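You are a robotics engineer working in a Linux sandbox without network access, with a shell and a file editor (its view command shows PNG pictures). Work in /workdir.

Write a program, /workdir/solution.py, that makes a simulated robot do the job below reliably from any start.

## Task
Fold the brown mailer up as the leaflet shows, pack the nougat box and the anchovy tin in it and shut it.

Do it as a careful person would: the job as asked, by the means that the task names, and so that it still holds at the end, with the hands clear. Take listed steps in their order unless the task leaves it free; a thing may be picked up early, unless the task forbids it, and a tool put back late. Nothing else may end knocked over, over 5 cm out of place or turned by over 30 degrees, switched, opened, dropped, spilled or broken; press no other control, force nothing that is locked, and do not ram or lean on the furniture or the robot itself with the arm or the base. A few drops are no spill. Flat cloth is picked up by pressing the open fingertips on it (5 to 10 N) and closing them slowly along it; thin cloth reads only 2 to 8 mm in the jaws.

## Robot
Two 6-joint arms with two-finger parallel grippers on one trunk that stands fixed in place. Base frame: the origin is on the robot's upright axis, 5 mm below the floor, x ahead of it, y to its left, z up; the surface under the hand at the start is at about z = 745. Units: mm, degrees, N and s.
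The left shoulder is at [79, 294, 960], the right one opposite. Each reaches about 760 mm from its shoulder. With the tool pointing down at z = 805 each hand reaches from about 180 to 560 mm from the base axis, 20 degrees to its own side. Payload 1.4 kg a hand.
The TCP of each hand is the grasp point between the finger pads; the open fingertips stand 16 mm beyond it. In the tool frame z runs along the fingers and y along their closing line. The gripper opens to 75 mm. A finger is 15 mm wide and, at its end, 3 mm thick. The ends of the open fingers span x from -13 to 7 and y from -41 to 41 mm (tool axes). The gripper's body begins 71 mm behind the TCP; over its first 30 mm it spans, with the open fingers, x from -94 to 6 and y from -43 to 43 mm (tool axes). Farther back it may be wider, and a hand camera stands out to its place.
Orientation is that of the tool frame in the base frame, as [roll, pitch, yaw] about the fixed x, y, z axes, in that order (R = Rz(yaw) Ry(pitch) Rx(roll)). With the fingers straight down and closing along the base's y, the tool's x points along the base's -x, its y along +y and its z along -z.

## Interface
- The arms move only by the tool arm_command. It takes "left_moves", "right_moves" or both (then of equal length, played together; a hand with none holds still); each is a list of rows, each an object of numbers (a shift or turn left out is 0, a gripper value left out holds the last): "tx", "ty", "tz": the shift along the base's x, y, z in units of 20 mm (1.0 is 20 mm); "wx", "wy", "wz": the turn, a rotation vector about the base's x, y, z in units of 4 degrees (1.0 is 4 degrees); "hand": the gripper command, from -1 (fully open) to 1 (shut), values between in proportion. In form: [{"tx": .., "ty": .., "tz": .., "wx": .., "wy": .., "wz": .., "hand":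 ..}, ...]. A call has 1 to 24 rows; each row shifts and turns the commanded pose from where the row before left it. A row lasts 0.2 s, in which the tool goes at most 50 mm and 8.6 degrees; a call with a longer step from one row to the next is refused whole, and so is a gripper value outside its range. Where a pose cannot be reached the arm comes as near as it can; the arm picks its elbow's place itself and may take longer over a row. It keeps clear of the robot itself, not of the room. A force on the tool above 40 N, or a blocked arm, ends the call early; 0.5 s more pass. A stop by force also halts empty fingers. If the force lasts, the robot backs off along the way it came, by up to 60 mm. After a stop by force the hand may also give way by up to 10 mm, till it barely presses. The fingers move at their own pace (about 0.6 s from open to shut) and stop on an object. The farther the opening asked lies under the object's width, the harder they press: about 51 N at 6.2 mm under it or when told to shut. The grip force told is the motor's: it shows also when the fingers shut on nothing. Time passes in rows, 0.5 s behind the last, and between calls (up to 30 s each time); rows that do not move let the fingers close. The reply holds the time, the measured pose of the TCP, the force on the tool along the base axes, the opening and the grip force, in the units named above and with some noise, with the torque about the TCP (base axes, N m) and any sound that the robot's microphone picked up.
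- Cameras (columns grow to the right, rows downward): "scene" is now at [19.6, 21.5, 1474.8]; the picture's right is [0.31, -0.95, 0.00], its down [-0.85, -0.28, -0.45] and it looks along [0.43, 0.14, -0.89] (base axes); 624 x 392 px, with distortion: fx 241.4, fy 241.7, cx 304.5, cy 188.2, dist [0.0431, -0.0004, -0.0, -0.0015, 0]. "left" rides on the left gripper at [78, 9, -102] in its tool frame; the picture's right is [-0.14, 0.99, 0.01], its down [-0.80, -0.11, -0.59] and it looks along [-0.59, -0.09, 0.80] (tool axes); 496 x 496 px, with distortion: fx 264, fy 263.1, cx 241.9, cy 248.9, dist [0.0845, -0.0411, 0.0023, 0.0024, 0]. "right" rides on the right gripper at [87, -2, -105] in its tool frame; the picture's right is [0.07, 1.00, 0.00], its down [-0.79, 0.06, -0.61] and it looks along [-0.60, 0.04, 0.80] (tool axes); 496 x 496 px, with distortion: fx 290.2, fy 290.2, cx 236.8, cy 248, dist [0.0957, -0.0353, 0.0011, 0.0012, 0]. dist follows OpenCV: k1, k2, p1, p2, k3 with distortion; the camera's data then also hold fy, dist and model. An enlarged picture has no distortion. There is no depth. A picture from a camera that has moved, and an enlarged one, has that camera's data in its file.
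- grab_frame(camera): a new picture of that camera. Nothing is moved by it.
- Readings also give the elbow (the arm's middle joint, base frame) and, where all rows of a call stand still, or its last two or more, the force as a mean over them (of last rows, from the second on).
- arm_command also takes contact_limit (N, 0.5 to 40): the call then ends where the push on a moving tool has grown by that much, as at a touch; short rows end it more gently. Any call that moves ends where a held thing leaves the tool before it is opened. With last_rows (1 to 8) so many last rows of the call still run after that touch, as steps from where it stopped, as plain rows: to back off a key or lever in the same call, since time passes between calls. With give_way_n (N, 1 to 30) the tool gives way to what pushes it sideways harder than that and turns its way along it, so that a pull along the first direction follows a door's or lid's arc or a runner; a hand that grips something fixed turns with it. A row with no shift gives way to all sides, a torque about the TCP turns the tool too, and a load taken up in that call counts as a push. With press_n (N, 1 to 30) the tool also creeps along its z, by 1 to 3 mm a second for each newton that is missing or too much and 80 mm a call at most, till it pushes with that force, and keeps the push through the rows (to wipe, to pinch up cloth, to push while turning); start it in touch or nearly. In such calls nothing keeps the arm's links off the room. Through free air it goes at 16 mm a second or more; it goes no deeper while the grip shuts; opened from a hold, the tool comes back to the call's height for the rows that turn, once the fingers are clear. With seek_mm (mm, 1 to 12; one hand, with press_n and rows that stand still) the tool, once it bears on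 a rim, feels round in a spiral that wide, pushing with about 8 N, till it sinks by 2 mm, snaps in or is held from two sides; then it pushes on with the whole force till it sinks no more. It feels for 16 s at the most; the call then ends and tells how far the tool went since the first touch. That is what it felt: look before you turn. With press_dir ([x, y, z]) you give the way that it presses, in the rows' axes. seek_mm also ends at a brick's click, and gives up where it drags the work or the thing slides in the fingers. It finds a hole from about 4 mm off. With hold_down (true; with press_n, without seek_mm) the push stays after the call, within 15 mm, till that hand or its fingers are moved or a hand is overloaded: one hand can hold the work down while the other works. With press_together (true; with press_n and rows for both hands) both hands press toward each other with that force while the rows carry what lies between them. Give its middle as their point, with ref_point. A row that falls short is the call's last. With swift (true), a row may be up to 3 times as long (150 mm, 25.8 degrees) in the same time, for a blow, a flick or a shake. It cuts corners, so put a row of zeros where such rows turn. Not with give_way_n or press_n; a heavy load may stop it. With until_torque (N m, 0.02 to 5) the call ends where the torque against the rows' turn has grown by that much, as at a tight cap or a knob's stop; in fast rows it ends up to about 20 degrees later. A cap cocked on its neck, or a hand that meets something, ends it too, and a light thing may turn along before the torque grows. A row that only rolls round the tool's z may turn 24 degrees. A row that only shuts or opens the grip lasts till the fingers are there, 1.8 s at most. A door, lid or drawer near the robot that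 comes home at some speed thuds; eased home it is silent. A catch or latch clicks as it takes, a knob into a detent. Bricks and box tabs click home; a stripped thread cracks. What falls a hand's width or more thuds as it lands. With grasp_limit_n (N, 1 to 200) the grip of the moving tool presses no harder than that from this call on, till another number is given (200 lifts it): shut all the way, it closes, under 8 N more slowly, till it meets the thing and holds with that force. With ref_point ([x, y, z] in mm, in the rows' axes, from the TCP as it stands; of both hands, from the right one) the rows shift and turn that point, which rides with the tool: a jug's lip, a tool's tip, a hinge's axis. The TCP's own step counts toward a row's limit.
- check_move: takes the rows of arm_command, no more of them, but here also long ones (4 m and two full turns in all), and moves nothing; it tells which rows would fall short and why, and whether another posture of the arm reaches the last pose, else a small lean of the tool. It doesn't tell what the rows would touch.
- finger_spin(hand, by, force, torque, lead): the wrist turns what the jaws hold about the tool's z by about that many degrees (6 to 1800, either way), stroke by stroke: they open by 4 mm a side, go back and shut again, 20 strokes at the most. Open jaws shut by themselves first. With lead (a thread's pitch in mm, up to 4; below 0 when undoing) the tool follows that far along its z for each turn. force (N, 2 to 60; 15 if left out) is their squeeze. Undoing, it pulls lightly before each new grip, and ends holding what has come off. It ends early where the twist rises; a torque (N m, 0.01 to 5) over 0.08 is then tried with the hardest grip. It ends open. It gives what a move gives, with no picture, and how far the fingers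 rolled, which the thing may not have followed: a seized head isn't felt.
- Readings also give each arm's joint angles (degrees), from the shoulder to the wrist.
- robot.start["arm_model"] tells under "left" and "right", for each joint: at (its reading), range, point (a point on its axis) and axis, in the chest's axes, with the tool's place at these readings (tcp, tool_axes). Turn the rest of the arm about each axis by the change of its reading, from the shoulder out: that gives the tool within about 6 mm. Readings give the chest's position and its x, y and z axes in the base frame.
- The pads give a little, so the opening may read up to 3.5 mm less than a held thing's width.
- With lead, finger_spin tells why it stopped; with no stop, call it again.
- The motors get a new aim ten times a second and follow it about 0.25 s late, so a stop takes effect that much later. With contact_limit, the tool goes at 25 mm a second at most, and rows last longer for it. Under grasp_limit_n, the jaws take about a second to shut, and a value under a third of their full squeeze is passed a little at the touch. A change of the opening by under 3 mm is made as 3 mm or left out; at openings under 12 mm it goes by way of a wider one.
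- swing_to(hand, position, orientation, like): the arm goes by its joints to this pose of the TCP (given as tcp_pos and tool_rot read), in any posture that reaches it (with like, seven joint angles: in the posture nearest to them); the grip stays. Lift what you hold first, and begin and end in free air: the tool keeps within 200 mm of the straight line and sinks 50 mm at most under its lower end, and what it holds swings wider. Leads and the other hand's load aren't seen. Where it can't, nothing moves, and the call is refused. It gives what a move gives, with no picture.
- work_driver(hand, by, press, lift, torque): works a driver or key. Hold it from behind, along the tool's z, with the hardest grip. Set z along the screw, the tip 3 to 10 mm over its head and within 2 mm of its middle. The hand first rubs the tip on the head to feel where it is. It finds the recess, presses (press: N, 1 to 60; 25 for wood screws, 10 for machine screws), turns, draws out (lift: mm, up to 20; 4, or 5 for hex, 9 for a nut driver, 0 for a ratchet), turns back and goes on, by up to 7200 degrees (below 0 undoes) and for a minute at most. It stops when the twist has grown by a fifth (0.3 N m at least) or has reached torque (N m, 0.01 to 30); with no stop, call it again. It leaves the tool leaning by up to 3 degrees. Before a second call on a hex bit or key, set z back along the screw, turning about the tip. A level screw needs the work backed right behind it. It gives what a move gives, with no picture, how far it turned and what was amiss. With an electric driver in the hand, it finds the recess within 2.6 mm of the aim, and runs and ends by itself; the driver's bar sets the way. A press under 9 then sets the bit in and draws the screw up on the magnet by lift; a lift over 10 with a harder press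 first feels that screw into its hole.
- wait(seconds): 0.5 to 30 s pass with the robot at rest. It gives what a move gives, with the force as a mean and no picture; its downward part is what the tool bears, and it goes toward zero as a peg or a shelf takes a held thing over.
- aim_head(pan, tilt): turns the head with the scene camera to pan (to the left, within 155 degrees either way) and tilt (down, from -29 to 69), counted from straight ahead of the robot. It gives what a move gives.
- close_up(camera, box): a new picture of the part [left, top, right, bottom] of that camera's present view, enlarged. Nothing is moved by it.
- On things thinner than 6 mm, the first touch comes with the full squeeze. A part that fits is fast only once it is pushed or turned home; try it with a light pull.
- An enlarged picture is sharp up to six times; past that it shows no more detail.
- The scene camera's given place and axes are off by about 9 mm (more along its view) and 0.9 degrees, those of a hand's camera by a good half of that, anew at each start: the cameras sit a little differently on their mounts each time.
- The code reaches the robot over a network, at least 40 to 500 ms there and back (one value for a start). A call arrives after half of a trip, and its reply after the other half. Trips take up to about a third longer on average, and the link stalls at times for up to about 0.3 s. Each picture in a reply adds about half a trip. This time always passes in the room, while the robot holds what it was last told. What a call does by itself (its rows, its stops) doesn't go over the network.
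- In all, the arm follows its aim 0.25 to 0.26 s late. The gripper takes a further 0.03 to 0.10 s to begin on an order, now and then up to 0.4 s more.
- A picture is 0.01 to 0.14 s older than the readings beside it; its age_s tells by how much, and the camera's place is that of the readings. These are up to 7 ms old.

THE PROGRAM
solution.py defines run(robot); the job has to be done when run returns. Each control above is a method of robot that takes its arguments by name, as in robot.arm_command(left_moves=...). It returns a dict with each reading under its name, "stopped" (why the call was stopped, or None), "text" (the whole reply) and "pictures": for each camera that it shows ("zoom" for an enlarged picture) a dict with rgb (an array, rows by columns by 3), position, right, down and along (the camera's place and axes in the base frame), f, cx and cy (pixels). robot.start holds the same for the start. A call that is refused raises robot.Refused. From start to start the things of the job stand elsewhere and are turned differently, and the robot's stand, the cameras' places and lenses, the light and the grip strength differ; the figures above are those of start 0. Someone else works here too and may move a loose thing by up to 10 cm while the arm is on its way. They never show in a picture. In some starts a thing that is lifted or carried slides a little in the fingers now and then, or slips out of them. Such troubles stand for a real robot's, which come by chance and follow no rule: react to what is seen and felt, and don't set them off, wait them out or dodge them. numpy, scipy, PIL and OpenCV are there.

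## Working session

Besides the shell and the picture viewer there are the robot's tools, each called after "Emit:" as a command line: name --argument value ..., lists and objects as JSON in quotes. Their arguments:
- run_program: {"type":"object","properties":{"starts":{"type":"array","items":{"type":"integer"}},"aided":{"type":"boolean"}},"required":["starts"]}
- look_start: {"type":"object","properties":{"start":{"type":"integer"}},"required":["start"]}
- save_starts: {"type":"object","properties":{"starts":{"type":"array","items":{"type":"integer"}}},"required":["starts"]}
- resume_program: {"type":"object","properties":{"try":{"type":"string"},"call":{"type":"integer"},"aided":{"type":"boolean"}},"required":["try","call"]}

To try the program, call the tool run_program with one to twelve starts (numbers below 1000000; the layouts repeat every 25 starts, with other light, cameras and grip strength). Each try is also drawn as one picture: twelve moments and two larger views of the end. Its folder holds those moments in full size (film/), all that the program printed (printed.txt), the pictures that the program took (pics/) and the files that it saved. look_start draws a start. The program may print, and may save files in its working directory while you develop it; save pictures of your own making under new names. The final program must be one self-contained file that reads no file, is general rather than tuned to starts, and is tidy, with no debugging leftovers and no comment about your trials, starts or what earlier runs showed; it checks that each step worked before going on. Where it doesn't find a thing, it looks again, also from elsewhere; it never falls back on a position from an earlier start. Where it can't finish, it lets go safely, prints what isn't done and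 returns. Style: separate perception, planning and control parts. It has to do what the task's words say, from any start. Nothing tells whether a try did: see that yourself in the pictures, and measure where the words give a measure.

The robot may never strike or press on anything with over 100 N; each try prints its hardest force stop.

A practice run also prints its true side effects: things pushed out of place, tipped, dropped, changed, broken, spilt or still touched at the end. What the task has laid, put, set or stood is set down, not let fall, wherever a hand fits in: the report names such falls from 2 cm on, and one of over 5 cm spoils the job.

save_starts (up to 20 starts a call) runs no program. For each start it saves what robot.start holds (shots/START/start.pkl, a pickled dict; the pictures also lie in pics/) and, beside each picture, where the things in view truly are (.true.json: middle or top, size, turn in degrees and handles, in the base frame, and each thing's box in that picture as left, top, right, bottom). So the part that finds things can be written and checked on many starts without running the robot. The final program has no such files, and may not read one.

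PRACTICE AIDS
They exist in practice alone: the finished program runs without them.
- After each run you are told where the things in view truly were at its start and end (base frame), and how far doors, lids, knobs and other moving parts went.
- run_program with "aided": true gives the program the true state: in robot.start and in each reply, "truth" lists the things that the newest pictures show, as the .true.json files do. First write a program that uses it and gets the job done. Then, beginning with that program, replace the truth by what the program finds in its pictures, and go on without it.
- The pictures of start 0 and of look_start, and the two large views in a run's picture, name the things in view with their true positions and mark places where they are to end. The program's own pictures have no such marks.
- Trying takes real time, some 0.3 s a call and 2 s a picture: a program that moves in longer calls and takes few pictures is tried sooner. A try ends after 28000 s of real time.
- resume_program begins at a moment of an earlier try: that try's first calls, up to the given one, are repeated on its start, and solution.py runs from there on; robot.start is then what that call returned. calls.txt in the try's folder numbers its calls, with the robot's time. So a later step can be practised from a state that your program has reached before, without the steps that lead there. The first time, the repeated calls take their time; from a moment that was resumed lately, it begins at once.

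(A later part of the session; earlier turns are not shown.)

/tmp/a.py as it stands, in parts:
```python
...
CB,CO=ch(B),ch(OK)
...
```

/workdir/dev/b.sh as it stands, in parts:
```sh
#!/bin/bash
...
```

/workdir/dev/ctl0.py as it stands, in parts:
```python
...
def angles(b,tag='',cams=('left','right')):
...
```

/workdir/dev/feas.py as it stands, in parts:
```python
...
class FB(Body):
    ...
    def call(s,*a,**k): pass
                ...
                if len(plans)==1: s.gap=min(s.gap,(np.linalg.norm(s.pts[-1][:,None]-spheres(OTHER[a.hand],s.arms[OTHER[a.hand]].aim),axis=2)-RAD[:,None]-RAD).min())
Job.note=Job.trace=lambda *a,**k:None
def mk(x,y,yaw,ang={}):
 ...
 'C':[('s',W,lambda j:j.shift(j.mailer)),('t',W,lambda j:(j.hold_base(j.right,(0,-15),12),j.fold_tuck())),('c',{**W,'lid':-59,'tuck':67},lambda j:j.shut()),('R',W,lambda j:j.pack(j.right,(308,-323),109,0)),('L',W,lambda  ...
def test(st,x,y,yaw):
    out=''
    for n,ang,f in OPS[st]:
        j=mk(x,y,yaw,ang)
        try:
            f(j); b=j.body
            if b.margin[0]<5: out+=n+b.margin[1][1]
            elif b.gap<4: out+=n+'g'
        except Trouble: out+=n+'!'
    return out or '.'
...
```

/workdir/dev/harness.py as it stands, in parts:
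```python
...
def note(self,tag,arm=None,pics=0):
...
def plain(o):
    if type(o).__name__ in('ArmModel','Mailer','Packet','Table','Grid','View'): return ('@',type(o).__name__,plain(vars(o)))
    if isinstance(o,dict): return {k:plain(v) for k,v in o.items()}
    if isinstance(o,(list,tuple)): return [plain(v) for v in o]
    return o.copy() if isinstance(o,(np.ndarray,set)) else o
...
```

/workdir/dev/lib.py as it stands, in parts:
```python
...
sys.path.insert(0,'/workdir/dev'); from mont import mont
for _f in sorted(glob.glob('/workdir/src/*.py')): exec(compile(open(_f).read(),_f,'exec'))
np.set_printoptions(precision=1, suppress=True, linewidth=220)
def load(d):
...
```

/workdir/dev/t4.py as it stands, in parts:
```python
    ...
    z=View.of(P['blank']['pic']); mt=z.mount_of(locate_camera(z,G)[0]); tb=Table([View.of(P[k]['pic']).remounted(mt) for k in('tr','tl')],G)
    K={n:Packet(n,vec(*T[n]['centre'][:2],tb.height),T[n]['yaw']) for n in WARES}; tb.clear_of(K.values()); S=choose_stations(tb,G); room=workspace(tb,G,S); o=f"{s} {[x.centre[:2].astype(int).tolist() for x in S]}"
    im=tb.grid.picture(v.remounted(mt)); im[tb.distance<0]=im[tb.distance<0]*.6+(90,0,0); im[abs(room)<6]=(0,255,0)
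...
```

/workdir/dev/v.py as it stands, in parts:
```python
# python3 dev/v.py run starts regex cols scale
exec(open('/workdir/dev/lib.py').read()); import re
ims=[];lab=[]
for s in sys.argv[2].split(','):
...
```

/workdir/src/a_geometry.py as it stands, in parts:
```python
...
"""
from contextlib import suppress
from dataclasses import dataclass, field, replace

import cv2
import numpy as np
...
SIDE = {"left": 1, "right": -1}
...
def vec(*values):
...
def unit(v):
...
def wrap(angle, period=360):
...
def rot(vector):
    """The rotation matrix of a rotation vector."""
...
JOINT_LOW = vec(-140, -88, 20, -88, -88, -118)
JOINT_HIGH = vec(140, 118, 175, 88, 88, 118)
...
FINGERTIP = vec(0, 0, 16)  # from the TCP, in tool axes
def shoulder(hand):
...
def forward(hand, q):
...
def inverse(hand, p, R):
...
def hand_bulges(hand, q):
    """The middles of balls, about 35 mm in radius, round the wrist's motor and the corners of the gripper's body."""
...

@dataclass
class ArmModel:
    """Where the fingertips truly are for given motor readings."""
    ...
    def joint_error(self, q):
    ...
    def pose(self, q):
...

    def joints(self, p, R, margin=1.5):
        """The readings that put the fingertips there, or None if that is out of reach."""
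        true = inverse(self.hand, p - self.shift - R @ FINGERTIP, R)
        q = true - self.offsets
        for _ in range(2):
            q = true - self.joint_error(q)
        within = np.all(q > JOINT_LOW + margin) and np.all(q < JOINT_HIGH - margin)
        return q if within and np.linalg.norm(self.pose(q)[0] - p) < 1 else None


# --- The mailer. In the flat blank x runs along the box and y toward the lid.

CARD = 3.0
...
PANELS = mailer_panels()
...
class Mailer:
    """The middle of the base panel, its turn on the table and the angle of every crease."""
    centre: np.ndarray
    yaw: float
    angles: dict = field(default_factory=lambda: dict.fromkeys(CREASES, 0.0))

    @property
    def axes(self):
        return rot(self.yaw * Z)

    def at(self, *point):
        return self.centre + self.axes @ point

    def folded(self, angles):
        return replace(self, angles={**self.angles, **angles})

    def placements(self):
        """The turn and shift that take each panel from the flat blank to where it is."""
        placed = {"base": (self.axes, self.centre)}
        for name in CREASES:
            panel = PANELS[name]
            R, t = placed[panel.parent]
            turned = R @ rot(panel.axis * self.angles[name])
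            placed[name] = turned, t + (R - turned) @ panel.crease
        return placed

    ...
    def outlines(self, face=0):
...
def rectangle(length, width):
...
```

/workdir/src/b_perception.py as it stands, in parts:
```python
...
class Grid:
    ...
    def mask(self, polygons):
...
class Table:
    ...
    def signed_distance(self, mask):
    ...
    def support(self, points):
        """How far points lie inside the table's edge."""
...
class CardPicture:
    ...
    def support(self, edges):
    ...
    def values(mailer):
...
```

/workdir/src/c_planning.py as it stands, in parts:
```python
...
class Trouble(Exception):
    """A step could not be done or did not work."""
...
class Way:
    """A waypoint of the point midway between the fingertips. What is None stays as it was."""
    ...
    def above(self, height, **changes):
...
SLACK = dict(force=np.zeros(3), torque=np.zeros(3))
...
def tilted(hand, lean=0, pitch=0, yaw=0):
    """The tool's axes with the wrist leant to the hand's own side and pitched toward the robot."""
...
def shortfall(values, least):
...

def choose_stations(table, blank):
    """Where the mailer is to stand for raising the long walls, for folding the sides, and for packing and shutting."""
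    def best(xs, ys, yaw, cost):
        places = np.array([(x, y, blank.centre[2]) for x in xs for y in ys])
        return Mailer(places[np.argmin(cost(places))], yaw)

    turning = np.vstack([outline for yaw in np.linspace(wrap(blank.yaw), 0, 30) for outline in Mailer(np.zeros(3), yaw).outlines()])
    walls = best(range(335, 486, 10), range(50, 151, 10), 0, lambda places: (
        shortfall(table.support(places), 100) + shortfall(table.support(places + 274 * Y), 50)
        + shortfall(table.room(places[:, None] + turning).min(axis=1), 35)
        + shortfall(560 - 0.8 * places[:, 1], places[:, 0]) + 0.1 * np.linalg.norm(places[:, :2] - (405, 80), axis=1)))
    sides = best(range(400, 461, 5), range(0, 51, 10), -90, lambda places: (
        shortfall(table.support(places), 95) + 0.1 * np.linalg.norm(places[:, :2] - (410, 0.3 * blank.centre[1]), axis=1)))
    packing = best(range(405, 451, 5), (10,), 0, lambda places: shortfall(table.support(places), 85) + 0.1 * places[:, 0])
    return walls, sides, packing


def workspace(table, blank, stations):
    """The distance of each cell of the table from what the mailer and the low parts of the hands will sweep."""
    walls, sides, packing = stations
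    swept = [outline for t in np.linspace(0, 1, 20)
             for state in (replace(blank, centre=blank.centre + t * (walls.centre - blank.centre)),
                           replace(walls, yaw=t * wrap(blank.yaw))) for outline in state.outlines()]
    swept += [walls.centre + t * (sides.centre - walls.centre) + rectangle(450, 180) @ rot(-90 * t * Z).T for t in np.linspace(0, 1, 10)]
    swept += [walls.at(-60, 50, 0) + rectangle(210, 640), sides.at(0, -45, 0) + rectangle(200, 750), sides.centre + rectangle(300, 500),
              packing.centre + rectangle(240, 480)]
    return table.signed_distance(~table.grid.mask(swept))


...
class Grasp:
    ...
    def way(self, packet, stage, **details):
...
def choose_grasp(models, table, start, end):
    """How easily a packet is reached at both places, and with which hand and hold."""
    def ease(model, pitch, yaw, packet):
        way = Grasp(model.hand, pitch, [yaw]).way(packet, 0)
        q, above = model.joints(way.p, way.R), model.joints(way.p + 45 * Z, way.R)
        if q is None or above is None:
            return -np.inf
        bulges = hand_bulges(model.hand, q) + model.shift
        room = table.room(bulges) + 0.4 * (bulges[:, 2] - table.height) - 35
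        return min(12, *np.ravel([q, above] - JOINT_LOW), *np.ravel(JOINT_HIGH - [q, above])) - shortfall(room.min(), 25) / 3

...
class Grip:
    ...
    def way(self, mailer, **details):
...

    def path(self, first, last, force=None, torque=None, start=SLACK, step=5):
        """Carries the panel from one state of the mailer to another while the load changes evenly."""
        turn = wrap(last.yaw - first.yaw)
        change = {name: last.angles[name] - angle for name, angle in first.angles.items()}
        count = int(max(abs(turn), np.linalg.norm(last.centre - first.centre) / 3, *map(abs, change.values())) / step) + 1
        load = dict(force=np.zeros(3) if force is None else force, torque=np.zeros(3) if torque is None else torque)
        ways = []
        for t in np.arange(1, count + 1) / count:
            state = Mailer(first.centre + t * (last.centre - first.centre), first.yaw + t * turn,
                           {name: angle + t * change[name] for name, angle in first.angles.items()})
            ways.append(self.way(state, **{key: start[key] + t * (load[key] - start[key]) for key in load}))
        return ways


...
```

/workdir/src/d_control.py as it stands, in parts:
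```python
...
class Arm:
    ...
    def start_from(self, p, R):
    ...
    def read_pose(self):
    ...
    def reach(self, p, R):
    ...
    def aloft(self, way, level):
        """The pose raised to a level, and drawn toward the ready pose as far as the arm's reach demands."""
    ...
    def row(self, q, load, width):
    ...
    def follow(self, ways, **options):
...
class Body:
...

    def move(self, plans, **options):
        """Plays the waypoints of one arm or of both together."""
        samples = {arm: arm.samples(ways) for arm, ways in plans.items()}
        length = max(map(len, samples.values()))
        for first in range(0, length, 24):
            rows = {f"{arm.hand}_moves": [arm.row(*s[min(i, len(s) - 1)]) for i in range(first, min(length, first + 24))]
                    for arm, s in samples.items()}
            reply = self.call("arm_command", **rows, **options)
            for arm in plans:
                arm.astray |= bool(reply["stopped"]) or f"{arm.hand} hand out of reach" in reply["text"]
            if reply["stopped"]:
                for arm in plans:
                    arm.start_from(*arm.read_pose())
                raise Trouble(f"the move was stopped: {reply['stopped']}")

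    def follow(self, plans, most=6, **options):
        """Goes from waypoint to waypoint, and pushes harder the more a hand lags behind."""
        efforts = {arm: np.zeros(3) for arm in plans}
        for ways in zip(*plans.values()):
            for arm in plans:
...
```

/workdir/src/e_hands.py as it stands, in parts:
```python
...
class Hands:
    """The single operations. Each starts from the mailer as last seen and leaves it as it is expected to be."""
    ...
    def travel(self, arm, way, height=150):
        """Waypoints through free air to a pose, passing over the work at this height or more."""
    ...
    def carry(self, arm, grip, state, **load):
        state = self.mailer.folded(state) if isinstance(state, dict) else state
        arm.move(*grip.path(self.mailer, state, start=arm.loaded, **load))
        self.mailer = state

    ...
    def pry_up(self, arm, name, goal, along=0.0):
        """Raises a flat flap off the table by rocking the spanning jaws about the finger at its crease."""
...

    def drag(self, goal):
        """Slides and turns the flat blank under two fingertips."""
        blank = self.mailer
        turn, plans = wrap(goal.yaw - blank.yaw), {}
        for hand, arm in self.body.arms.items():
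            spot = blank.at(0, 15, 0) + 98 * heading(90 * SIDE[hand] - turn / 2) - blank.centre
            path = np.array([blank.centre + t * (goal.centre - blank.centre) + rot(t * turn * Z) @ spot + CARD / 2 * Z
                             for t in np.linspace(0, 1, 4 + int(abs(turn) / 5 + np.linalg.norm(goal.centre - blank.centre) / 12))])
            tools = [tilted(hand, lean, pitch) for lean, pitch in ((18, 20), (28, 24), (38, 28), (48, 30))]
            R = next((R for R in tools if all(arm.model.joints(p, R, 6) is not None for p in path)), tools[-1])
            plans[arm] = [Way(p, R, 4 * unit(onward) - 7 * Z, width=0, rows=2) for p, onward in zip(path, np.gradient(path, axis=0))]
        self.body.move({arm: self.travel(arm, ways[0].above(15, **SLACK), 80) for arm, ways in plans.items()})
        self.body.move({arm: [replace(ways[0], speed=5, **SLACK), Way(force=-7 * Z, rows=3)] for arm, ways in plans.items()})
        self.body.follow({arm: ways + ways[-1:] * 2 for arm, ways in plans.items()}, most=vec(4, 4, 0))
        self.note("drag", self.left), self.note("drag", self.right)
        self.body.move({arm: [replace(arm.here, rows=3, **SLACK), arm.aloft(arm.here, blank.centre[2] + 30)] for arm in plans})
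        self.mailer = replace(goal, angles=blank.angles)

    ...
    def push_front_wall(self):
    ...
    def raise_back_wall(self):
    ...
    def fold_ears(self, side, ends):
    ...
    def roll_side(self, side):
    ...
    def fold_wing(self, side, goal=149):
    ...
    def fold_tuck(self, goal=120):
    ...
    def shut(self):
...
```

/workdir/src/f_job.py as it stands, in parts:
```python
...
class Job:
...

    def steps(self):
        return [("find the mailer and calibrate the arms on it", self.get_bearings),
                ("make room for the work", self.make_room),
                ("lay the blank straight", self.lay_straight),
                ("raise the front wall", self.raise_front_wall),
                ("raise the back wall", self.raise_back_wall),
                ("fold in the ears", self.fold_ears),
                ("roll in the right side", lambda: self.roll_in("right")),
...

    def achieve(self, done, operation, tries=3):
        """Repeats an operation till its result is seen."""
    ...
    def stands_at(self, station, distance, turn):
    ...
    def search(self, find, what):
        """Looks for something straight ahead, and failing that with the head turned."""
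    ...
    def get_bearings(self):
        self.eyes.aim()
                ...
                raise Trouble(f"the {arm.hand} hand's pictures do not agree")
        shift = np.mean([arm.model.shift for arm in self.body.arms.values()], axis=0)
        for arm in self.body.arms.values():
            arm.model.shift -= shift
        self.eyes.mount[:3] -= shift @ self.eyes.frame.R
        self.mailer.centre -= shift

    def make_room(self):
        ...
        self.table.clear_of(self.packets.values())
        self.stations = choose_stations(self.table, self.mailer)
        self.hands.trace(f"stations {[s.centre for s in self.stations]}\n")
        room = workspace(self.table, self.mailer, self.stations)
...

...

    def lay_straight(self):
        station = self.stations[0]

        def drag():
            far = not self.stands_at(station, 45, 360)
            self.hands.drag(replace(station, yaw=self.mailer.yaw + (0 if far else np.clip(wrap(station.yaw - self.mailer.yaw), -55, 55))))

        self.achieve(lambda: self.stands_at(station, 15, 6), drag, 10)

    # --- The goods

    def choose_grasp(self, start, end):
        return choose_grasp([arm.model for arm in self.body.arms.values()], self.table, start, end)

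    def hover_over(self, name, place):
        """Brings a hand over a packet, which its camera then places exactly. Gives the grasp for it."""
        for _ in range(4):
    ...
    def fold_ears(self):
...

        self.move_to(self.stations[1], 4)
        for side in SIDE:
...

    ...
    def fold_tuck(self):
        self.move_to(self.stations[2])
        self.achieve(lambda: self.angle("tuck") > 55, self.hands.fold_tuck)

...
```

```bash
cd /workdir && sed -i '/^def cl/,$d' /tmp/a.py && cat >> /tmp/a.py <<'E'
def cl(x,C):
    p,R,w,j=C; P=np.stack([w,j,p+R@[x[0],x[1],x[2]],p+R@[x[0],-x[1],x[2]],p+R@[-44,0,x[9]]],1); P[...,1]=abs(P[...,1]); D=P-x[3:6]
    return np.linalg.norm(np.maximum(D,0),axis=2)+np.minimum(D.max(2),0)-[40,*x[[6,7,7,8]]]
for z0 in(850,900,950):
  x0=vec(-65,25,-70,150,400,z0,40,25,35,-120)
  f=least_squares(lambda x:np.r_[cl(x,CB).min(1),np.minimum(0,cl(x,CO).min(1)),(x-x0)/15],x0,loss='soft_l1',f_scale=3)
  print(f.x); c=cl(f.x,CB); print(np.percentile(c.min(1),[0,5,25,50,75,95,100]),np.bincount(c.argmin(1)),cl(f.x,CO).min(1).min())
for q,k in zip(B,c.min(1)):
    if k>12: print(q,forward('right',q)[0],round(k))
E
python3 /tmp/a.py
```

```text
270
[ -21.1  -17.4    8.3  212.6  410.3  918.8  -27.4   14.4   43.6 -161. ]
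[-55.1 -34.7  -4.2  11.2  25.6  43.8  98.9] [  5   0  32  21 212] -65.04358776210287
[ -14.9   21.7    2.4  211.2  415.3  928.2    9.7    8.    10.  -136.2]
[-53.8 -33.7  -5.2   8.6  26.4  46.6 100.4] [201  15  26  28] -63.206626441736546
[-13.   19.    9.6 211.3 411.8 928.1   9.9   7.7   2.  -87.1]
[-53.9 -33.7  -4.8   9.1  26.3  46.4 103.7] [197  15  22  23  13] -63.304665855879676
[ -8.5 -37.5 170.8   6.8  21.8  -7.4] [ 258.  -261.7  843.2] 20
[ 50.4  33.7 128.7 -14.9   5.8 -86.1] [282.   63.1 764.3] 24
[-30.4  32.8 127.9  40.5  49.   35.3] [ 282.  -304.1  794.8] 49
[-12.9  10.2 153.9  -7.3  46.6  -8. ] [ 306.  -228.1  814.5] 24
[  9.5  29.1 156.1 -43.7  48.1 -36.2] [ 294.  -117.7  789.4] 25
[ 48.7  32.7 114.4  32.3 -21.6 -46.5] [294.  -81.9 768.3] 38
[-46.8 -49.2 136.5  70.   43.4  -1.2] [ 210.  -291.6 1008.3] 59
[ 27.7  14.  153.2 -26.4  34.8 -15.6] [270.  -71.3 805.7] 24
[-60.9  47.8 126.   49.9  49.5  -8.2] [ 246.  -365.6  802.2] 18
[ 39.2  26.7 150.  -47.9  19.1 -28.6] [294.  -12.8 783.9] 18
[ 57.7  37.3 101.1  33.4 -26.  -54. ] [306.   13.  786.6] 26
[-33.6  23.4 139.5   7.4  20.1  29.8] [ 294.  -411.3  745.1] 39
[ -5.8 -45.8 165.7  22.7  23.4  19.4] [ 246.  -266.2  864.5] 31
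[ 34.   18.6 148.2 -21.7  20.  -15.4] [282.  -68.4 775.8] 25
[-59.8 -27.8 138.4  53.3  44.2  17.3] [ 234.  -387.3  957.3] 28
[-49.4   9.  144.3  31.8  30.  -28.3] [ 246.  -361.6  825.3] 16
[-36.5 -35.7 138.7  52.   19.6   1.5] [ 234.  -360.8  949.7] 24
[-19.  -31.1 154.3  22.4  41.5  -8. ] [ 282.  -255.   916.8] 73
[ 47.5  24.3 141.2 -40.6  17.9 -36.1] [282.   54.9 821.1] 18
[ 42.9  16.4 138.6   3.3 -19.1 -39.2] [ 306.  -109.9  780.9] 17
[-50.5  21.9 136.3  11.2  41.3   8.8] [ 306.  -434.2  791.8] 67
[ 10.8 -42.8 139.7  55.2   5.9  15. ] [ 222.  -263.2  951.1] 18
[ 62.2  25.7 116.5   4.7 -25.8 -30.3] [306.   53.9 825. ] 16
[ 32.2  20.  137.   17.3  -7.8 -31.5] [ 270.  -167.6  761.5] 36
[ 12.1  23.2 152.7 -28.4  42.5 -31.7] [ 294.  -117.4  790. ] 44
[-13.6 -12.  151.6  32.   10.1  12.1] [ 222.  -318.5  827.5] 18
[ -0.4  11.9 152.2  -5.8  12.3  -4.4] [ 306.  -262.9  763.9] 35
[ 13.4  23.3 158.  -43.1  42.5 -40.1] [ 294.  -107.2  801.5] 26
[ 42.8  28.4 135.4 -15.5   2.4 -48. ] [306.  -18.6 755. ] 36
[ 16.6  15.1 157.2 -30.8  32.8 -36.9] [ 294.  -113.   802.2] 26
[ -8.4  27.8 153.4 -20.   42.   -6.4] [ 294.  -218.5  749.4] 28
[-22.7   5.7 140.6  50.3  47.2  -2.7] [ 234.  -239.   886.8] 18
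[-11.  -20.4 157.4  18.7  40.5  -7.4] [ 258.  -224.   871.7] 35
[-30.6  19.9 134.6  42.8  55.3  61.3] [ 282.  -297.9  828. ] 25
[ 32.2 -22.2 151.3  28.9 -22.    4.5] [ 258.  -252.9  869.8] 45
[-18.7  19.  138.7  34.3  40.6  51.9] [ 258.  -280.6  793.5] 35
[ 45.6  44.5 136.5 -54.2  18.  -63.8] [294.   66.2 754.9] 21
[ 25.4  16.  146.1  -7.8  22.8 -34. ] [282.  -98.  787.2] 41
[-36.2 -11.6 132.1  71.1  58.4  29.5] [ 246.  -274.7  977.9] 52
[ 11.6  22.5 159.5 -35.2  45.8  -2.6] [ 270.  -133.9  775.2] 17
[ 48.8  26.3 134.3 -19.1   9.2 -27.5] [282.   24.9 777.6] 20
[ 19.2  18.5 147.2   0.6 -13.9 -16.2] [ 294.  -248.2  746.1] 35
[ 46.5  29.3 138.7 -33.5   4.9 -57.8] [306.   33.5 780.5] 23
[-35.   34.6 132.5  22.   53.8  28.7] [ 306.  -323.5  771.1] 44
[-43.1  42.9 123.9  30.1  45.6  12.1] [ 294.  -365.2  752.7] 68
[  5.3 -13.7 160.9  -1.7  29.1   6.6] [ 282.  -202.7  835.4] 22
[ 48.9  26.9 127.1  -5.8  -2.6 -52.8] [306.   23.4 781.8] 33
[ 46.9  22.6 140.1 -34.   13.2 -32.8] [294.   39.7 814.4] 21
[ 49.3  28.5 125.6  -1.9  13.7 -54.5] [258.   44.  784.8] 31
[ 29.4  17.7 150.5 -11.5  -3.  -60.5] [ 294.  -134.3  753.2] 16
[ 33.3  31.5 148.8 -45.   24.6 -51.4] [294.  -26.1 770.9] 22
[ 56.5  32.5 109.6  27.  -19.6 -84.2] [294.   27.5 784.9] 21
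[ 44.6  24.7 138.  -20.1   1.8 -51.7] [306.   -1.9 777.6] 26
[ 18.3  20.7 151.2 -23.5  46.  -35.5] [270.  -85.7 808.6] 42
[ -4.  -31.2 135.2  59.6   8.9   1.5] [ 222.  -286.7  943.7] 19
[-15.6  24.6 152.1 -15.2  37.3   1.9] [ 306.  -265.3  748.5] 27
[-32.4  11.4 142.4  10.9  35.8  20.5] [ 318.  -363.2  804.3] 32
[ -4.   12.8 151.1   2.9  27.8  27.4] [ 282.  -255.7  765.2] 29
[-18.4  16.2 145.8   4.9  -7.2  -9.8] [ 282.  -388.1  755.6] 39
[-27.   12.6 144.6   6.9  21.4  21.3] [ 306.  -373.9  778. ] 32
[  7.8 -51.6 137.1  56.3  11.   12.2] [ 222.  -254.9  988.7] 57
[-50.8 -16.4 151.4  52.7  62.2  64.8] [ 234. -310.  900.] 23
[ 50.1  38.6 121.3 -22.3  28.7 -61.7] [258.  114.8 793.9] 49
[-34.8  19.4 152.2 -22.2   8.1   5.7] [ 306. -448.  747.] 12
[-70.4  38.1 124.6  60.7  58.7 100.5] [ 234.  -432.5  802.7] 23
[-40.1  34.9 134.1  18.6  45.9   4.6] [ 294.  -344.2  762.7] 40
[-17.6  16.8 149.8   0.5  33.8   8. ] [ 294.  -282.4  768.7] 26
[-59.2  36.6 127.3  49.   42.3 -12.6] [ 246.  -379.5  816.8] 17
[  6.2  20.7 153.6 -19.6  20.6 -15.6] [ 306.  -203.   747.1] 36
[ -9.   -2.1 150.1  30.   22.2   7.7] [ 222.  -267.6  816.1] 17
[ -2.6  -5.5 145.   38.7  -6.6   2.8] [ 222.  -328.5  835.2] 16
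[ 19.   10.6 155.  -13.9  -0.4 -21.1] [ 306.  -199.9  765.9] 19
[-23.4  33.6 149.7 -16.2  44.4 -21.1] [ 306.  -267.3  745.7] 18
[-55.   10.1 135.9  40.9  24.8  83.6] [ 210.  -462.   809.4] 18
[ 41.3   6.6 145.8  -1.8 -25.3 -33.8] [ 318.  -138.5  810.3] 16
[  7.4  10.6 156.5 -10.3  26.   12.6] [ 282.  -206.5  767.9] 18
[  4.2  -9.8 159.7  -6.9   2.2  -6.9] [ 318.  -269.4  820.5] 27
[-37.5 -49.2 140.4  55.6  33.9  -8.4] [ 234.  -310.   989.1] 51
[ 33.2  17.4 139.9  10.  -15.6 -30.3] [ 294.  -175.   766.2] 31
[ 27.4  10.6 146.6   4.  -19.8 -21.8] [ 306.  -218.7  780.3] 27
[ 54.1  32.1 113.4  24.9 -26.2 -49.8] [306.  -33.7 776.3] 22
[ -8.9  18.3 148.3   6.8  12.5 -22.7] [ 270.  -279.6  750.3] 32
[-22.5  13.3 148.7   1.3  14.5  18.9] [ 294.  -366.7  761.7] 25
[-32.6  28.1 135.6  24.3  50.1  27.6] [ 294.  -313.6  785.5] 34
[ 16.6  11.  150.7   4.6   3.8 -47.9] [ 270.  -191.9  767.5] 21
[-66.1  21.6 132.9  46.9  46.1  93. ] [ 222.  -444.9  803.7] 13
[ 42.7  15.6 136.    4.3 -18.3 -39.3] [318.  -97.1 793.6] 30
[ 25.6 -19.7 159.9  17.1 -19.3 -19.4] [ 246.  -256.5  825. ] 22
[ 57.5  44.5  97.2  25.3 -17.4 -55.7] [306.   58.2 750. ] 35
[ 52.5  22.6 130.6 -18.8   3.9 -32.6] [294.   62.4 819.1] 23
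[ 45.6  24.  128.2  12.1 -17.8 -42.8] [306.  -80.6 771. ] 30
[  1.7  22.6 148.8  -5.3  34.2  -9.4] [ 282.  -193.7  758.6] 44
[-24.5 -16.2 162.4  -3.1  11.7  -7.9] [ 294.  -363.   828.7] 17
[-11.1  11.5 150.2   5.    4.2  40.4] [ 282.  -360.1  761.8] 28
[ 28.7 -37.5 137.6  51.5  -7.6   1.4] [ 234.  -231.1  954.8] 29
[ 32.9 -17.9 156.9  21.6 -22.5   3.5] [ 246.  -258.5  837.3] 26
[  8.5 -38.5 150.4  29.2  -8.1  -4.4] [ 282.  -287.1  917.3] 79
[ 15.   18.8 143.9   8.2  12.5 -16.7] [ 270.  -193.4  756.6] 47
[-41.4 -21.3 138.3  75.6  59.    3.3] [ 222.  -254.5  999.9] 44
[ 53.2  33.2 110.   33.3 -22.9 -50.4] [294.  -43.  779.2] 29
[ 55.5  28.1 113.7  22.1 -28.8 -49.9] [318.  -14.2 803.1] 27
[ 49.7  17.3 131.2  14.4 -35.5 -39.5] [ 318.  -110.   809.1] 16
[-69.5  21.9 144.7  18.1  37.9  -9.8] [ 222.  -424.9  783.9] 17
[ -3.1  -3.4 147.5  33.2  -9.8   3.5] [ 222.  -339.7  821.1] 16
[ -7.1  16.3 153.3 -11.2  14.5   1.8] [ 306.  -290.2  748.3] 31
[ -7.2 -13.7 151.   28.4  42.6  -4.3] [ 246.  -207.7  878. ] 42
[ 50.2  46.1 120.8 -31.9  21.  -62.7] [282.  116.3 751.2] 46
[ 38.4  23.1 145.5 -16.4  -0.3 -71.8] [294.  -62.1 755.5] 17
[-52.6  19.8 138.1  35.7  32.6 -23.3] [ 246.  -371.8  814.7] 16
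[ 52.6  35.6 113.8   4.9  -0.2 -55.4] [294.   64.7 766.8] 41
[-15.6  10.2 147.2  13.5  11.3  13.8] [ 270.  -335.7  773.7] 30
[ 55.2  38.  103.   31.9 -12.3 -54.2] [282.   18.4 770.2] 34
[ 60.3  40.8 103.5   9.9 -11.1 -31.2] [294.   90.6 761.8] 15
[ 44.6  29.2 128.5  -5.1   6.6 -49.3] [294.    3.7 763.9] 45
[  6.   14.3 148.    6.6 -14.5  -3.1] [ 282.  -316.4  761.1] 38
[-20.7  26.2 150.  -10.6  50.    3.2] [ 306.  -258.7  768.4] 25
[-23.   -2.4 156.   -3.8  40.    0.1] [ 318.  -293.2  834.8] 16
[ 53.   39.4 111.7  -1.    4.6 -57.6] [294.   95.  761.5] 47
[ 10.6  -3.7 162.4 -20.6  13.1 -24.2] [ 318.  -195.3  817.7] 14
[ 17.3   5.2 151.8  -4.1   4.9 -21.4] [ 306.  -192.   789.9] 32
[ 61.6  33.8 101.2  34.6 -29.  -57.2] [294.   30.6 810.7] 21
[ 29.4  12.3 147.   -5.1  -2.9 -30.9] [ 306.  -145.5  776.6] 29
[-55.7  44.8 119.4  33.9  65.5  13.2] [ 318.  -417.3  796.7] 104
[ 50.3  11.3 134.2  16.5 -28.8 -43.7] [ 294.  -101.7  818.4] 20
[ 48.1  36.  126.  -24.1  15.8 -59.4] [294.   83.2 778.1] 48
[-24.6 -22.3 164.2   8.5   7.9  24. ] [ 246.  -379.6  818.9] 16
[  8.   20.2 150.7  -9.5  29.1 -16.4] [ 282.  -176.   759.9] 39
[ 39.4  27.8 135.   -6.1   4.2 -42.7] [294.  -53.4 746.1] 42
```

```bash
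cd /workdir && sed -i '/^def cl/,$d' /tmp/a.py && cat >> /tmp/a.py <<'E'
def cl(x,C):
    p,R,w,j=C; P=np.stack([w,j,p+R@x[:3]],1); P[...,1]=abs(P[...,1]); D=P-x[3:6]
    return np.linalg.norm(np.maximum(D,0),axis=2)+np.minimum(D.max(2),0)-[x[6],x[7],25]
for z0 in(850,900,950):
  x0=vec(90,0,-110,150,400,z0,40,40)
  f=least_squares(lambda x:np.r_[cl(x,CB).min(1),np.minimum(0,cl(x,CO).min(1)),(x-x0)/15],x0,loss='soft_l1',f_scale=3)
  print(f.x); c=cl(f.x,CB); print(np.percentile(c.min(1),[0,5,25,50,75,95,100]),np.bincount(c.argmin(1)),cl(f.x,CO).min(1).min())
for i in np.argsort(-c.min(1))[:8]: print(B[i],forward('right',B[i])[0],c[i])
E
python3 /tmp/a.py
```

```text
270
[  66.8   -5.  -109.8  171.   435.7  861.6   40.5   32.7]
[-32.  -12.3  -2.6   2.5   7.9  82.9 173.8] [ 12   1 257] -36.877813259948994
[  62.4   -3.7 -109.5  174.5  434.5  864.5   35.9   28.6]
[-32.7 -13.1  -2.2   2.4   7.4  81.7 172.7] [  7   1 262] -37.49668781748949
[  66.8   -5.  -109.8  171.   435.7  861.7   40.5   32.6]
[-32.  -12.3  -2.6   2.5   7.9  82.8 173.7] [ 12   1 257] -36.88978647616878
[-41.4 -21.3 138.3  75.6  59.    3.3] [ 222.  -254.5  999.9] [173.7 254.2 175.4]
[-46.8 -49.2 136.5  70.   43.4  -1.2] [ 210.  -291.6 1008.3] [233.8 309.9 166.8]
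[-23.2 -61.  153.1  59.9  28.4 -65.1] [ 210.  -240.2  952.5] [171.5 244.7 160.3]
[-37.5 -49.2 140.4  55.6  33.9  -8.4] [ 234.  -310.   989.1] [223.3 293.1 144.3]
[  7.8 -51.6 137.1  56.3  11.   12.2] [ 222.  -254.9  988.7] [242.8 308.8 144.1]
[ -4.  -31.2 135.2  59.6   8.9   1.5] [ 222.  -286.7  943.7] [215.7 291.4 141.1]
[ 28.7 -37.5 137.6  51.5  -7.6   1.4] [ 234.  -231.1  954.8] [219.  291.3 132.9]
[ 10.8 -42.8 139.7  55.2   5.9  15. ] [ 222.  -263.2  951.1] [216.4 289.3 129.4]
```

```bash
cd /workdir && sed -i '/^def cl/,$d' /tmp/a.py && cat >> /tmp/a.py <<'E'
def cl(x,C):
    p,R,w,j=C; P=np.stack([w,p+R@x[:3]],1); S=np.linalg.norm((P[:,1]-shoulder('right'))[:,:2],axis=1)-x[7]; P[...,1]=abs(P[...,1]); D=P-x[3:6]; D[...,2]=np.maximum(D[...,2],x[8]-P[...,2])
    return np.c_[np.linalg.norm(np.maximum(D,0),axis=2)+np.minimum(D.max(2),0)-[x[6],x[9]],S]
for z0 in(750,800,830):
  x0=vec(90,0,-110,150,430,860,50,80,z0,35)
  f=least_squares(lambda x:np.r_[cl(x,CB).min(1),np.minimum(0,cl(x,CO).min(1)),(x-x0)/15],x0,loss='soft_l1',f_scale=3)
  print(f.x); c=cl(f.x,CB); print(np.percentile(c.min(1),[0,5,25,50,75,95,100]),np.bincount(c.argmin(1)),cl(f.x,CO).min(1).min())
for i in np.argsort(-c.min(1))[:6]: print(B[i],forward('right',B[i])[0],c[i])
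E
python3 /tmp/a.py
```

```text
270
[  73.6   -6.3 -111.3  161.5  429.8  847.6   51.6   70.9  805.3   30.3]
[-35.8  -6.8  -2.9   1.1   5.6  28.4  77.2] [ 14 218  38] -50.801782000725204
[  73.    -6.2 -110.6  162.2  430.2  847.1   51.4   71.6  805.5   30.4]
[-36.   -6.9  -3.    1.2   5.5  28.2  76.3] [ 13 219  38] -50.63329816750526
[  73.2   -6.4 -111.2  159.2  428.   845.3   54.6   71.3  808.3   33.1]
[-36.2  -6.6  -2.9   1.2   5.6  28.2  76.7] [ 13 219  38] -50.83685992733124
[-55.   10.1 135.9  40.9  24.8  83.6] [ 210.  -462.   809.4] [100.8  76.7 169. ]
[-52.6  19.8 138.1  35.7  32.6 -23.3] [ 246.  -371.8  814.7] [62.2 60.3 70.9]
[-49.4   9.  144.3  31.8  30.  -28.3] [ 246.  -361.6  825.3] [69.1 67.  60. ]
[ -4.5 -20.7 160.5  27.1   4.5 -71.5] [ 234.  -258.7  824.9] [94.2 56.6 90.4]
[-59.2  36.6 127.3  49.   42.3 -12.6] [ 246.  -379.5  816.8] [59.  55.2 87.8]
[-66.1  21.6 132.9  46.9  46.1  93. ] [ 222.  -444.9  803.7] [ 84.2  53.6 149.2]
```

```bash
cd /workdir && cat > dev/ed.py <<'E'
import glob
def sub(a,b,n=1):
    hits=[p for p in sorted(glob.glob('/workdir/src/*.py'))+['/workdir/dev/harness.py'] if a in open(p).read()]
    assert len(hits)==1 and (n==0 or open(hits[0]).read().count(a)==n),(a[:70],hits)
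    s=open(hits[0]).read(); open(hits[0],'w').write(s.replace(a,b))
def fn(file,head,new):
    """replaces a def/class that begins with head"""
    p=glob.glob(f'/workdir/src/{file}*')[0]; L=open(p).read().split('\n'); I=[i for i,l in enumerate(L) if l.lstrip().startswith(head)]; assert len(I)==1,(head,I)
    i=I[0]; ind=len(L[i])-len(L[i].lstrip()); j=i+1
    while j<len(L) and (not L[j].strip() or len(L[j])-len(L[j].lstrip())>ind): j+=1
    if new:
        while not L[j-1].strip(): j-=1
    open(p,'w').write('\n'.join(L[:i]+(new.strip('\n').split('\n') if new else [])+L[j:]))
E
mkdir -p bak && cp -r src bak/v1 && python3 - <<'E'
exec(open('/workdir/dev/ed.py').read())
sub("from contextlib","import re\nfrom contextlib")
sub('''@dataclass
class ArmModel:''','''def clear_of_trunk(hand, p, R):
    """Whether the wrist and the hand's camera keep off the platform and the column that carry the arm."""
    wrist, camera = p + vec((-44, 0, -166), (75, 0, -111)) @ R.T
    gaps = [np.linalg.norm(np.maximum(vec(x, abs(y), z) - (162, 430, 848), 0)) for x, y, z in (wrist, camera)]
    return gaps[0] > 58 and gaps[1] > 42 and np.linalg.norm((camera - shoulder(hand))[:2]) > 80


@dataclass
class ArmModel:''')
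fn('a','def joints','''
    def joints(self, p, R, margin=1.5):
        """The readings that put the fingertips there, or None if that is out of reach."""
        tcp = p - self.shift - R @ FINGERTIP
        true = inverse(self.hand, tcp, R)
        q = true - self.offsets
        for _ in range(2):
            q = true - self.joint_error(q)
        within = np.all(q > JOINT_LOW + margin) and np.all(q < JOINT_HIGH - margin) and clear_of_trunk(self.hand, tcp - 3 * margin * X, R)
        return q if within and np.linalg.norm(self.pose(q)[0] - p) < 1 else None
''')
sub('''@dataclass
class Grasp:''','''DRAG_SPOTS = [vec(0, 240, 0), vec(0, 180, 0)] + [vec(side * x, y, 0) for side in (-1, 1)
                                                   for x, y in ((114, -82), (130, 0), (185, 0), (114, 82), (105, 170))]


def drag_paths(models, table, blank, goal):
    """For each hand, a path for the fingertips on a small panel of the blank, or None if no such pair is in reach."""
    turn, shift = wrap(goal.yaw - blank.yaw), goal.centre - blank.centre
    shares = np.linspace(0, 1, 3 + int(abs(turn) / 4 + np.linalg.norm(shift) / 12))
    paths = [np.array([blank.centre + t * shift + rot((blank.yaw + t * turn) * Z) @ spot + CARD / 2 * Z for t in shares]) for spot in DRAG_SPOTS]
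    paths = [np.vstack([path, path[-1] + 10 * unit(path[-1] - path[-2])]) for path in paths if table.support(path).min() > 25]

    def options(model):
        for path in paths:
            for lean, pitch in ((18, 20), (18, 10), (28, 26), (12, 0), (40, 32)):
                R = tilted(model.hand, lean, pitch)
                joints = [model.joints(p, R, 6) for p in path[[0, len(path) // 2, -1]]]
                if all(q is not None and headroom(model, table, q) > 15 for q in joints):
                    yield path, R
                    break

    def worth(pair):
        (left, _), (right, _) = pair
        return -abs((left - right)[:, 1].min() - 240) - shortfall(table.support(np.vstack([left, right])).min(), 70) * 3

    pairs = [(left, right) for left, right in product(*map(options, models)) if (left[0] - right[0])[:, 1].min() > 140]
    return [[Way(p, R, 4 * unit(onward) - 7 * Z, width=0, rows=2) for p, onward in zip(path, np.gradient(path, axis=0))]
            for path, R in max(pairs, key=worth)] if pairs else None


def headroom(model, table, q):
    """How far the bulky parts of a hand keep from what stands round the table, which leans away from it."""
    bulges = hand_bulges(model.hand, q) + model.shift
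    return np.min(table.room(bulges) + 0.4 * (bulges[:, 2] - table.height)) - 35


@dataclass
class Grasp:''')
sub('''        bulges = hand_bulges(model.hand, q) + model.shift
        room = table.room(bulges) + 0.4 * (bulges[:, 2] - table.height) - 35
''','')
sub("shortfall(room.min(), 25) / 3","shortfall(headroom(model, table, q), 25) / 3")
sub("from dataclasses import dataclass, field, replace\n","from dataclasses import dataclass, field, replace\nfrom itertools import product\n")
fn('e','def drag','''
    def drag(self, paths, goal):
        """Slides and turns the flat blank under two fingertips."""
        plans = dict(zip((self.left, self.right), paths))
        self.body.move({arm: self.travel(arm, ways[0].above(15, **SLACK), 80) for arm, ways in plans.items()})
        self.body.move({arm: [replace(ways[0], speed=5, **SLACK), Way(force=-7 * Z, rows=3)] for arm, ways in plans.items()})
        self.body.follow({arm: ways + ways[-1:] * 2 for arm, ways in plans.items()}, most=vec(4, 4, 0))
        self.note(f"drag {(paths[0][0].p-self.mailer.centre)@self.mailer.axes} to {goal.centre[:2]} {goal.yaw:.0f}", self.left), self.note(f"drag {(paths[1][0].p-self.mailer.centre)@self.mailer.axes}", self.right)
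        self.body.move({arm: [replace(arm.aloft(arm.here, 0), rows=3, **SLACK), arm.aloft(arm.here, goal.centre[2] + 30)] for arm in plans})
        self.mailer = goal
''')
fn('f','def lay_straight','''
    def lay_straight(self):
        station = self.stations[0]

        def drag():
            blank = self.mailer
            turn = np.clip(wrap(station.yaw - blank.yaw), -60, 60) if self.stands_at(station, 45, 360) else 0
            for share in (1, 0.7, 0.4, 0.2):
                goal = Mailer(blank.centre + share * (station.centre - blank.centre), blank.yaw + share * turn)
                paths = drag_paths(self.models, self.table, blank, goal)
                if paths:
                    return self.hands.drag(paths, goal)
            raise Trouble("the blank is out of reach")

        self.achieve(lambda: self.stands_at(station, 15, 6), drag, 12)
''')
sub("choose_grasp([arm.model for arm in self.body.arms.values()], self.table","choose_grasp(self.models, self.table")
sub('''        shift = np.mean([arm.model.shift for arm in self.body.arms.values()], axis=0)
        for arm in self.body.arms.values():
            arm.model.shift -= shift
''','''        shift = np.mean([model.shift for model in self.models], axis=0)
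        for model in self.models:
            model.shift -= shift
''')
sub('''    def steps(self):''','''    @property
    def models(self):
        return [arm.model for arm in self.body.arms.values()]

    def steps(self):''')
fn('d','def move(self, plans','''
    def move(self, plans, **options):
        """Plays the waypoints of one arm or of both together."""
        samples = {arm: arm.samples(ways) for arm, ways in plans.items()}
        length = max(map(len, samples.values()))
        for first in range(0, length, 24):
            rows = {arm: [(arm.row(*s[min(i, len(s) - 1)]), dict(vars(arm))) for i in range(first, min(length, first + 24))]
                    for arm, s in samples.items()}
            reply = self.call("arm_command", **{f"{arm.hand}_moves": [row for row, _ in rows[arm]] for arm in plans}, **options)
            short = re.search(r"out of reach.*?row (\\d+)", reply["text"])
            if reply["stopped"] or short:
                for arm in plans:
                    if reply["stopped"]:
                        arm.start_from(*arm.read_pose())
                    else:
                        vars(arm).update(rows[arm][int(short[1]) - 1][1])
                    arm.astray = True
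                raise Trouble(f"a move was cut short: {reply['stopped'] or 'out of reach'}")
''')
E
python3 - <<'E'
s=open('/workdir/dev/feas.py').read()
a=s.index('Job.note='); b=s.index('def test')
s=s[:a]+'''Hands.note=Hands.trace=lambda *a,**k:None
def mk(x,y,yaw,ang={}):
    j=Hands(FB()); j.body.clicks=0; j.mailer=Mailer(vec(x,y,742),yaw).folded(ang); return j
W={'front wall':88,'back wall':88,'lid':-35}
OPS={'A':[('p',{},lambda j:j.pry_up(j.left,'front wall',15,along=35)),('f',{},lambda j:j.push_front_wall()),('t',{},lambda j:j.pry_up(j.left,'tuck',26)),
  ('l',{'tuck':26},lambda j:j.raise_back_wall()),('s',W,lambda j:j.shift(j.mailer))],
 'B':[('s',W,lambda j:j.shift(j.mailer))]+[o for s in SIDE for o in[('e',{**W,**{n:-35 for n in PANELS if 'ear' in n}},lambda j,s=s:j.fold_ears(s,('front','back'))),('r',W,lambda j,s=s:j.roll_side(s)),('w',W,lambda j,s=s:j.fold_wing(s))]],
 'C':[('s',W,lambda j:j.shift(j.mailer)),('t',W,lambda j:j.fold_tuck()),('c',{**W,'lid':-59,'tuck':67},lambda j:j.shut())]}
'''+s[b:]
open('/workdir/dev/feas.py','w').write(s)
E
python3 dev/feas.py A "(-6,6)" "range(330,391,15)" "range(50,171,30)"; python3 dev/feas.py B "(-96,-84)" "range(380,421,15)" "(-10,25,60)"; python3 dev/feas.py C "(-6,6)" "range(380,421,15)" "(-5,10,25)"
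```

```text
A yaw -6 [50, 80, 110, 140, 170]
330 p!f!l!   p!f!l!   p!f!l!   p!f!l!   p!f!l!  
345 p!f!     p!f!     p!f!     p!f!     p!f!    
360 f!       f!       f!       f!       f!      
375 f!       f!       f!       f!       f!      
390 .        .        .        .        .       
A yaw 6 [50, 80, 110, 140, 170]
330 p!f!t!l! p!f!t!l! p!f!t!l! p!f!t!l! p!f!t!l!
345 f!l!     f!l!     f!l!     f!l!     f!l!    
360 l!       l!       l!       l!       l!      
375 l!       l!       l!       l!       .       
390 l!       l!       l!       .        .       
B yaw -96 [-10, 25, 60]
380 rg       .        e5      
395 .        .        .       
410 .        .        .       
B yaw -84 [-10, 25, 60]
380 .        .        .       
395 .        .        .       
410 .        .        .       
C yaw -6 [-5, 10, 25]
380 .        .        .       
395 .        .        .       
410 .        .        .       
C yaw 6 [-5, 10, 25]
380 tg       tg       tg      
395 tg       tg       tg      
410 .        .        .       
```

```bash
cd /workdir && python3 - <<'E'
exec(open('/workdir/dev/ed.py').read())
fn('c','def choose_stations','''
class Stations:
    """Where the mailer is to stand for being turned, for raising the long walls, for folding the sides, and for packing."""

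    def __init__(self, table, blank):
        def best(xs, ys, yaw, cost):
            places = np.array([(x, y, blank.centre[2]) for x in xs for y in ys])
            return Mailer(places[np.argmin(cost(places))], yaw)

        def cramped(places, yaws):
            points = np.vstack([outline for yaw in yaws for outline in Mailer(np.zeros(3), yaw).outlines()])
            return shortfall(table.room(places[:, None] + points).min(axis=1), 35) + shortfall(table.support(places), 100)

        self.walls = best(range(405, 486, 10), range(50, 161, 10), -3, lambda places: (
            cramped(places, (-8, 2)) + shortfall(table.support(places + 274 * Y), 50)
            + shortfall(560 - 0.8 * places[:, 1], places[:, 0]) + 0.1 * np.linalg.norm(places[:, :2] - (405, 80), axis=1)))
        self.turning = best(range(335, 506, 10), range(50, 181, 10), -3, lambda places: (
            cramped(places, np.linspace(wrap(blank.yaw), 0, 30)) + 0.1 * np.linalg.norm(places - self.walls.centre, axis=1)))
        self.sides = best(range(400, 461, 5), range(0, 51, 10), -90, lambda places: (
            shortfall(table.support(places), 95) + 0.1 * np.linalg.norm(places[:, :2] - (410, 0.3 * blank.centre[1]), axis=1)))
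        self.packing = best(range(410, 451, 5), (10,), 0, lambda places: shortfall(table.support(places), 85) + 0.1 * places[:, 0])
''')
fn('c','def workspace','''
def workspace(table, blank, stations):
    """The distance of each cell of the table from what the mailer and the low parts of the hands will sweep."""
    turning, walls, sides = stations.turning, stations.walls, stations.sides
    route = [blank, replace(turning, yaw=blank.yaw), turning, walls]
    swept = [outline for first, last in zip(route, route[1:]) for t in np.linspace(0, 1, 20) for outline in first.toward(last, t).outlines()]
    swept += [box.centre + rectangle(450, 180) @ box.axes.T for box in (walls.toward(sides, t) for t in np.linspace(0, 1, 10))]
    swept += [walls.at(-60, 50, 0) + rectangle(210, 640), sides.at(0, -45, 0) + rectangle(200, 750), sides.centre + rectangle(300, 500),
              stations.packing.centre + rectangle(240, 480)]
    return table.signed_distance(~table.grid.mask(swept))
''')
sub('''    def placements(self):''','''    def toward(self, other, share):
        return Mailer(self.centre + share * (other.centre - self.centre), self.yaw + share * wrap(other.yaw - self.yaw),
                      {name: angle + share * (other.angles[name] - angle) for name, angle in self.angles.items()})

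    def placements(self):''')
fn('c','def path(self, first','''
    def path(self, first, last, start=np.zeros(3), force=np.zeros(3)):
        """Carries the panel from one state of the mailer to another while the force changes evenly."""
        turns = [wrap(last.yaw - first.yaw)] + [last.angles[name] - angle for name, angle in first.angles.items()]
        count = int(max(np.linalg.norm(last.centre - first.centre) / 3, *map(abs, turns)) / 5) + 1
        return [self.way(first.toward(last, t), force=start + t * (force - start)) for t in np.arange(1, count + 1) / count]
''')
sub("start=arm.loaded, **load","arm.load[:3], **load")
sub('''    @property
    def loaded(self):
        return dict(force=self.load[:3], torque=self.load[3:])

''','')
sub('''    turn, shift = wrap(goal.yaw - blank.yaw), goal.centre - blank.centre
    shares = np.linspace(0, 1, 3 + int(abs(turn) / 4 + np.linalg.norm(shift) / 12))
    paths = [np.array([blank.centre + t * shift + rot((blank.yaw + t * turn) * Z) @ spot + CARD / 2 * Z for t in shares]) for spot in DRAG_SPOTS]
''','''    shares = np.linspace(0, 1, 3 + int(abs(wrap(goal.yaw - blank.yaw)) / 4 + np.linalg.norm(goal.centre - blank.centre) / 12))
    paths = [np.array([blank.toward(goal, t).at(*spot, CARD / 2) for t in shares]) for spot in DRAG_SPOTS]
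''')
sub('''[vec(0, 240, 0), vec(0, 180, 0)] + [vec(side * x, y, 0) for side in (-1, 1)
                                                   for x''','''[(0, 240), (0, 180)] + [(side * x, y) for side in (-1, 1) for x''')
sub("choose_stations(self.table","Stations(self.table")
sub("[s.centre for s in self.stations]","[s.centre[:2].tolist() for s in vars(self.stations).values()]")
sub("self.stations[1]","self.stations.sides"); sub("self.stations[2]","self.stations.packing")
sub("'Table','Grid'","'Table','Stations','Grid'")
fn('f','def lay_straight','''
    def drag_toward(self, goal):
        most = 60 / max(60, abs(wrap(goal.yaw - self.mailer.yaw)))
        for share in (1, 0.7, 0.4, 0.2):
            stage = self.mailer.toward(goal, share * most)
            paths = drag_paths(self.models, self.table, self.mailer, stage)
            if paths:
                return self.hands.drag(paths, stage)
        raise Trouble("the blank is out of reach")

    def lay_straight(self):
        turning, walls = self.stations.turning, self.stations.walls

        def goal():
            if self.stands_at(walls, np.inf, 15):
                return walls
            return turning if self.stands_at(turning, 35, 360) else replace(turning, yaw=self.mailer.yaw)

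        self.achieve(lambda: self.stands_at(walls, 15, 6), lambda: self.drag_toward(goal()), 14)
''')
E
sed -i 's/choose_stations(tb/Stations(tb/; s/for x in S\]/for x in vars(S).values()]/; s/S\[2\]/S.packing/' dev/t4.py && python3 dev/t4.py && dev/b.sh 'UPTO=5'
```

```text
[array([ 56.4, -30.8, 110.6,  56.4, -46.2, -12. ]), array([-56.4, -30.8, 110.6,  56.4,  46.2,  12. ])]
26 [[415, 80], [415, 80], [415, 40], [410, 10]] | 12 #0 [485. 560.] room 35 pack 12 left 15 | 13 #0 [ 590. -295.] room 35 pack 13 right 15 1.2
27 [[435, 90], [415, 180], [435, 50], [430, 10]] | 13 #0 [470. 530.] room 40 pack 13 left 15 | 13 #0 [ 575. -295.] room 36 pack 13 right 15 1.1
28 [[405, 80], [405, 80], [410, 0], [410, 10]] | 13 #0 [620. 350.] room 35 pack 12 left 22 | 13 pack 13 right 15 1.1
29 [[405, 80], [375, 180], [410, 50], [410, 10]] | 13 #0 [560. 530.] room 44 pack 12 left 22 | 13 #0 [ 380. -415.] room 36 pack 12 right 15 1.1
30 [[455, 80], [455, 80], [435, 0], [425, 10]] | 12 #686 [650. 350.] room 27 pack 11 left 29 | 13 #0 [ 380. -445.] room 47 pack 13 right 15 6.1
31 [[405, 160], [355, 180], [410, 40], [410, 10]] | 13 #0 [515. 575.] room 41 pack 13 left 15 | 13 #0 [ 500. -295.] room 12 pack 12 right 15 1.2
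32 [[405, 80], [405, 80], [410, 0], [410, 10]] | 12 #8 [650. 335.] room 37 pack 11 left 29 | 12 pack 12 right 15 1.1
35 [[405, 140], [405, 140], [410, 50], [410, 10]] | 13 #0 [500. 575.] room 35 pack 10 left 15 | 13 #0 [ 470. -385.] room 37 pack 13 right 15 1.1
37 [[405, 80], [405, 80], [410, 0], [410, 10]] | 13 #0 [530. 440.] room 37 pack 12 left 15 | 13 #0 [ 305. -460.] room 40 pack 13 right 15 1.1
38 [[405, 80], [425, 80], [410, 30], [410, 10]] | 12 #0 [ 245. -460.] room 48 pack 12 right 15 | 13 #0 [590. 380.] room 37 pack 13 left 15 1.1
40 [[405, 80], [405, 80], [410, 0], [410, 10]] | 13 #0 [575. 380.] room 43 pack 13 left 15 | 13 #0 [ 410. -460.] room 40 pack 12 right 8 1.1
43 [[465, 80], [465, 80], [455, 40], [450, 10]] | 13 #0 [530. 515.] room 35 pack 13 left 15 | 13 #0 [ 470. -400.] room 42 pack 13 right 15 1.2
```

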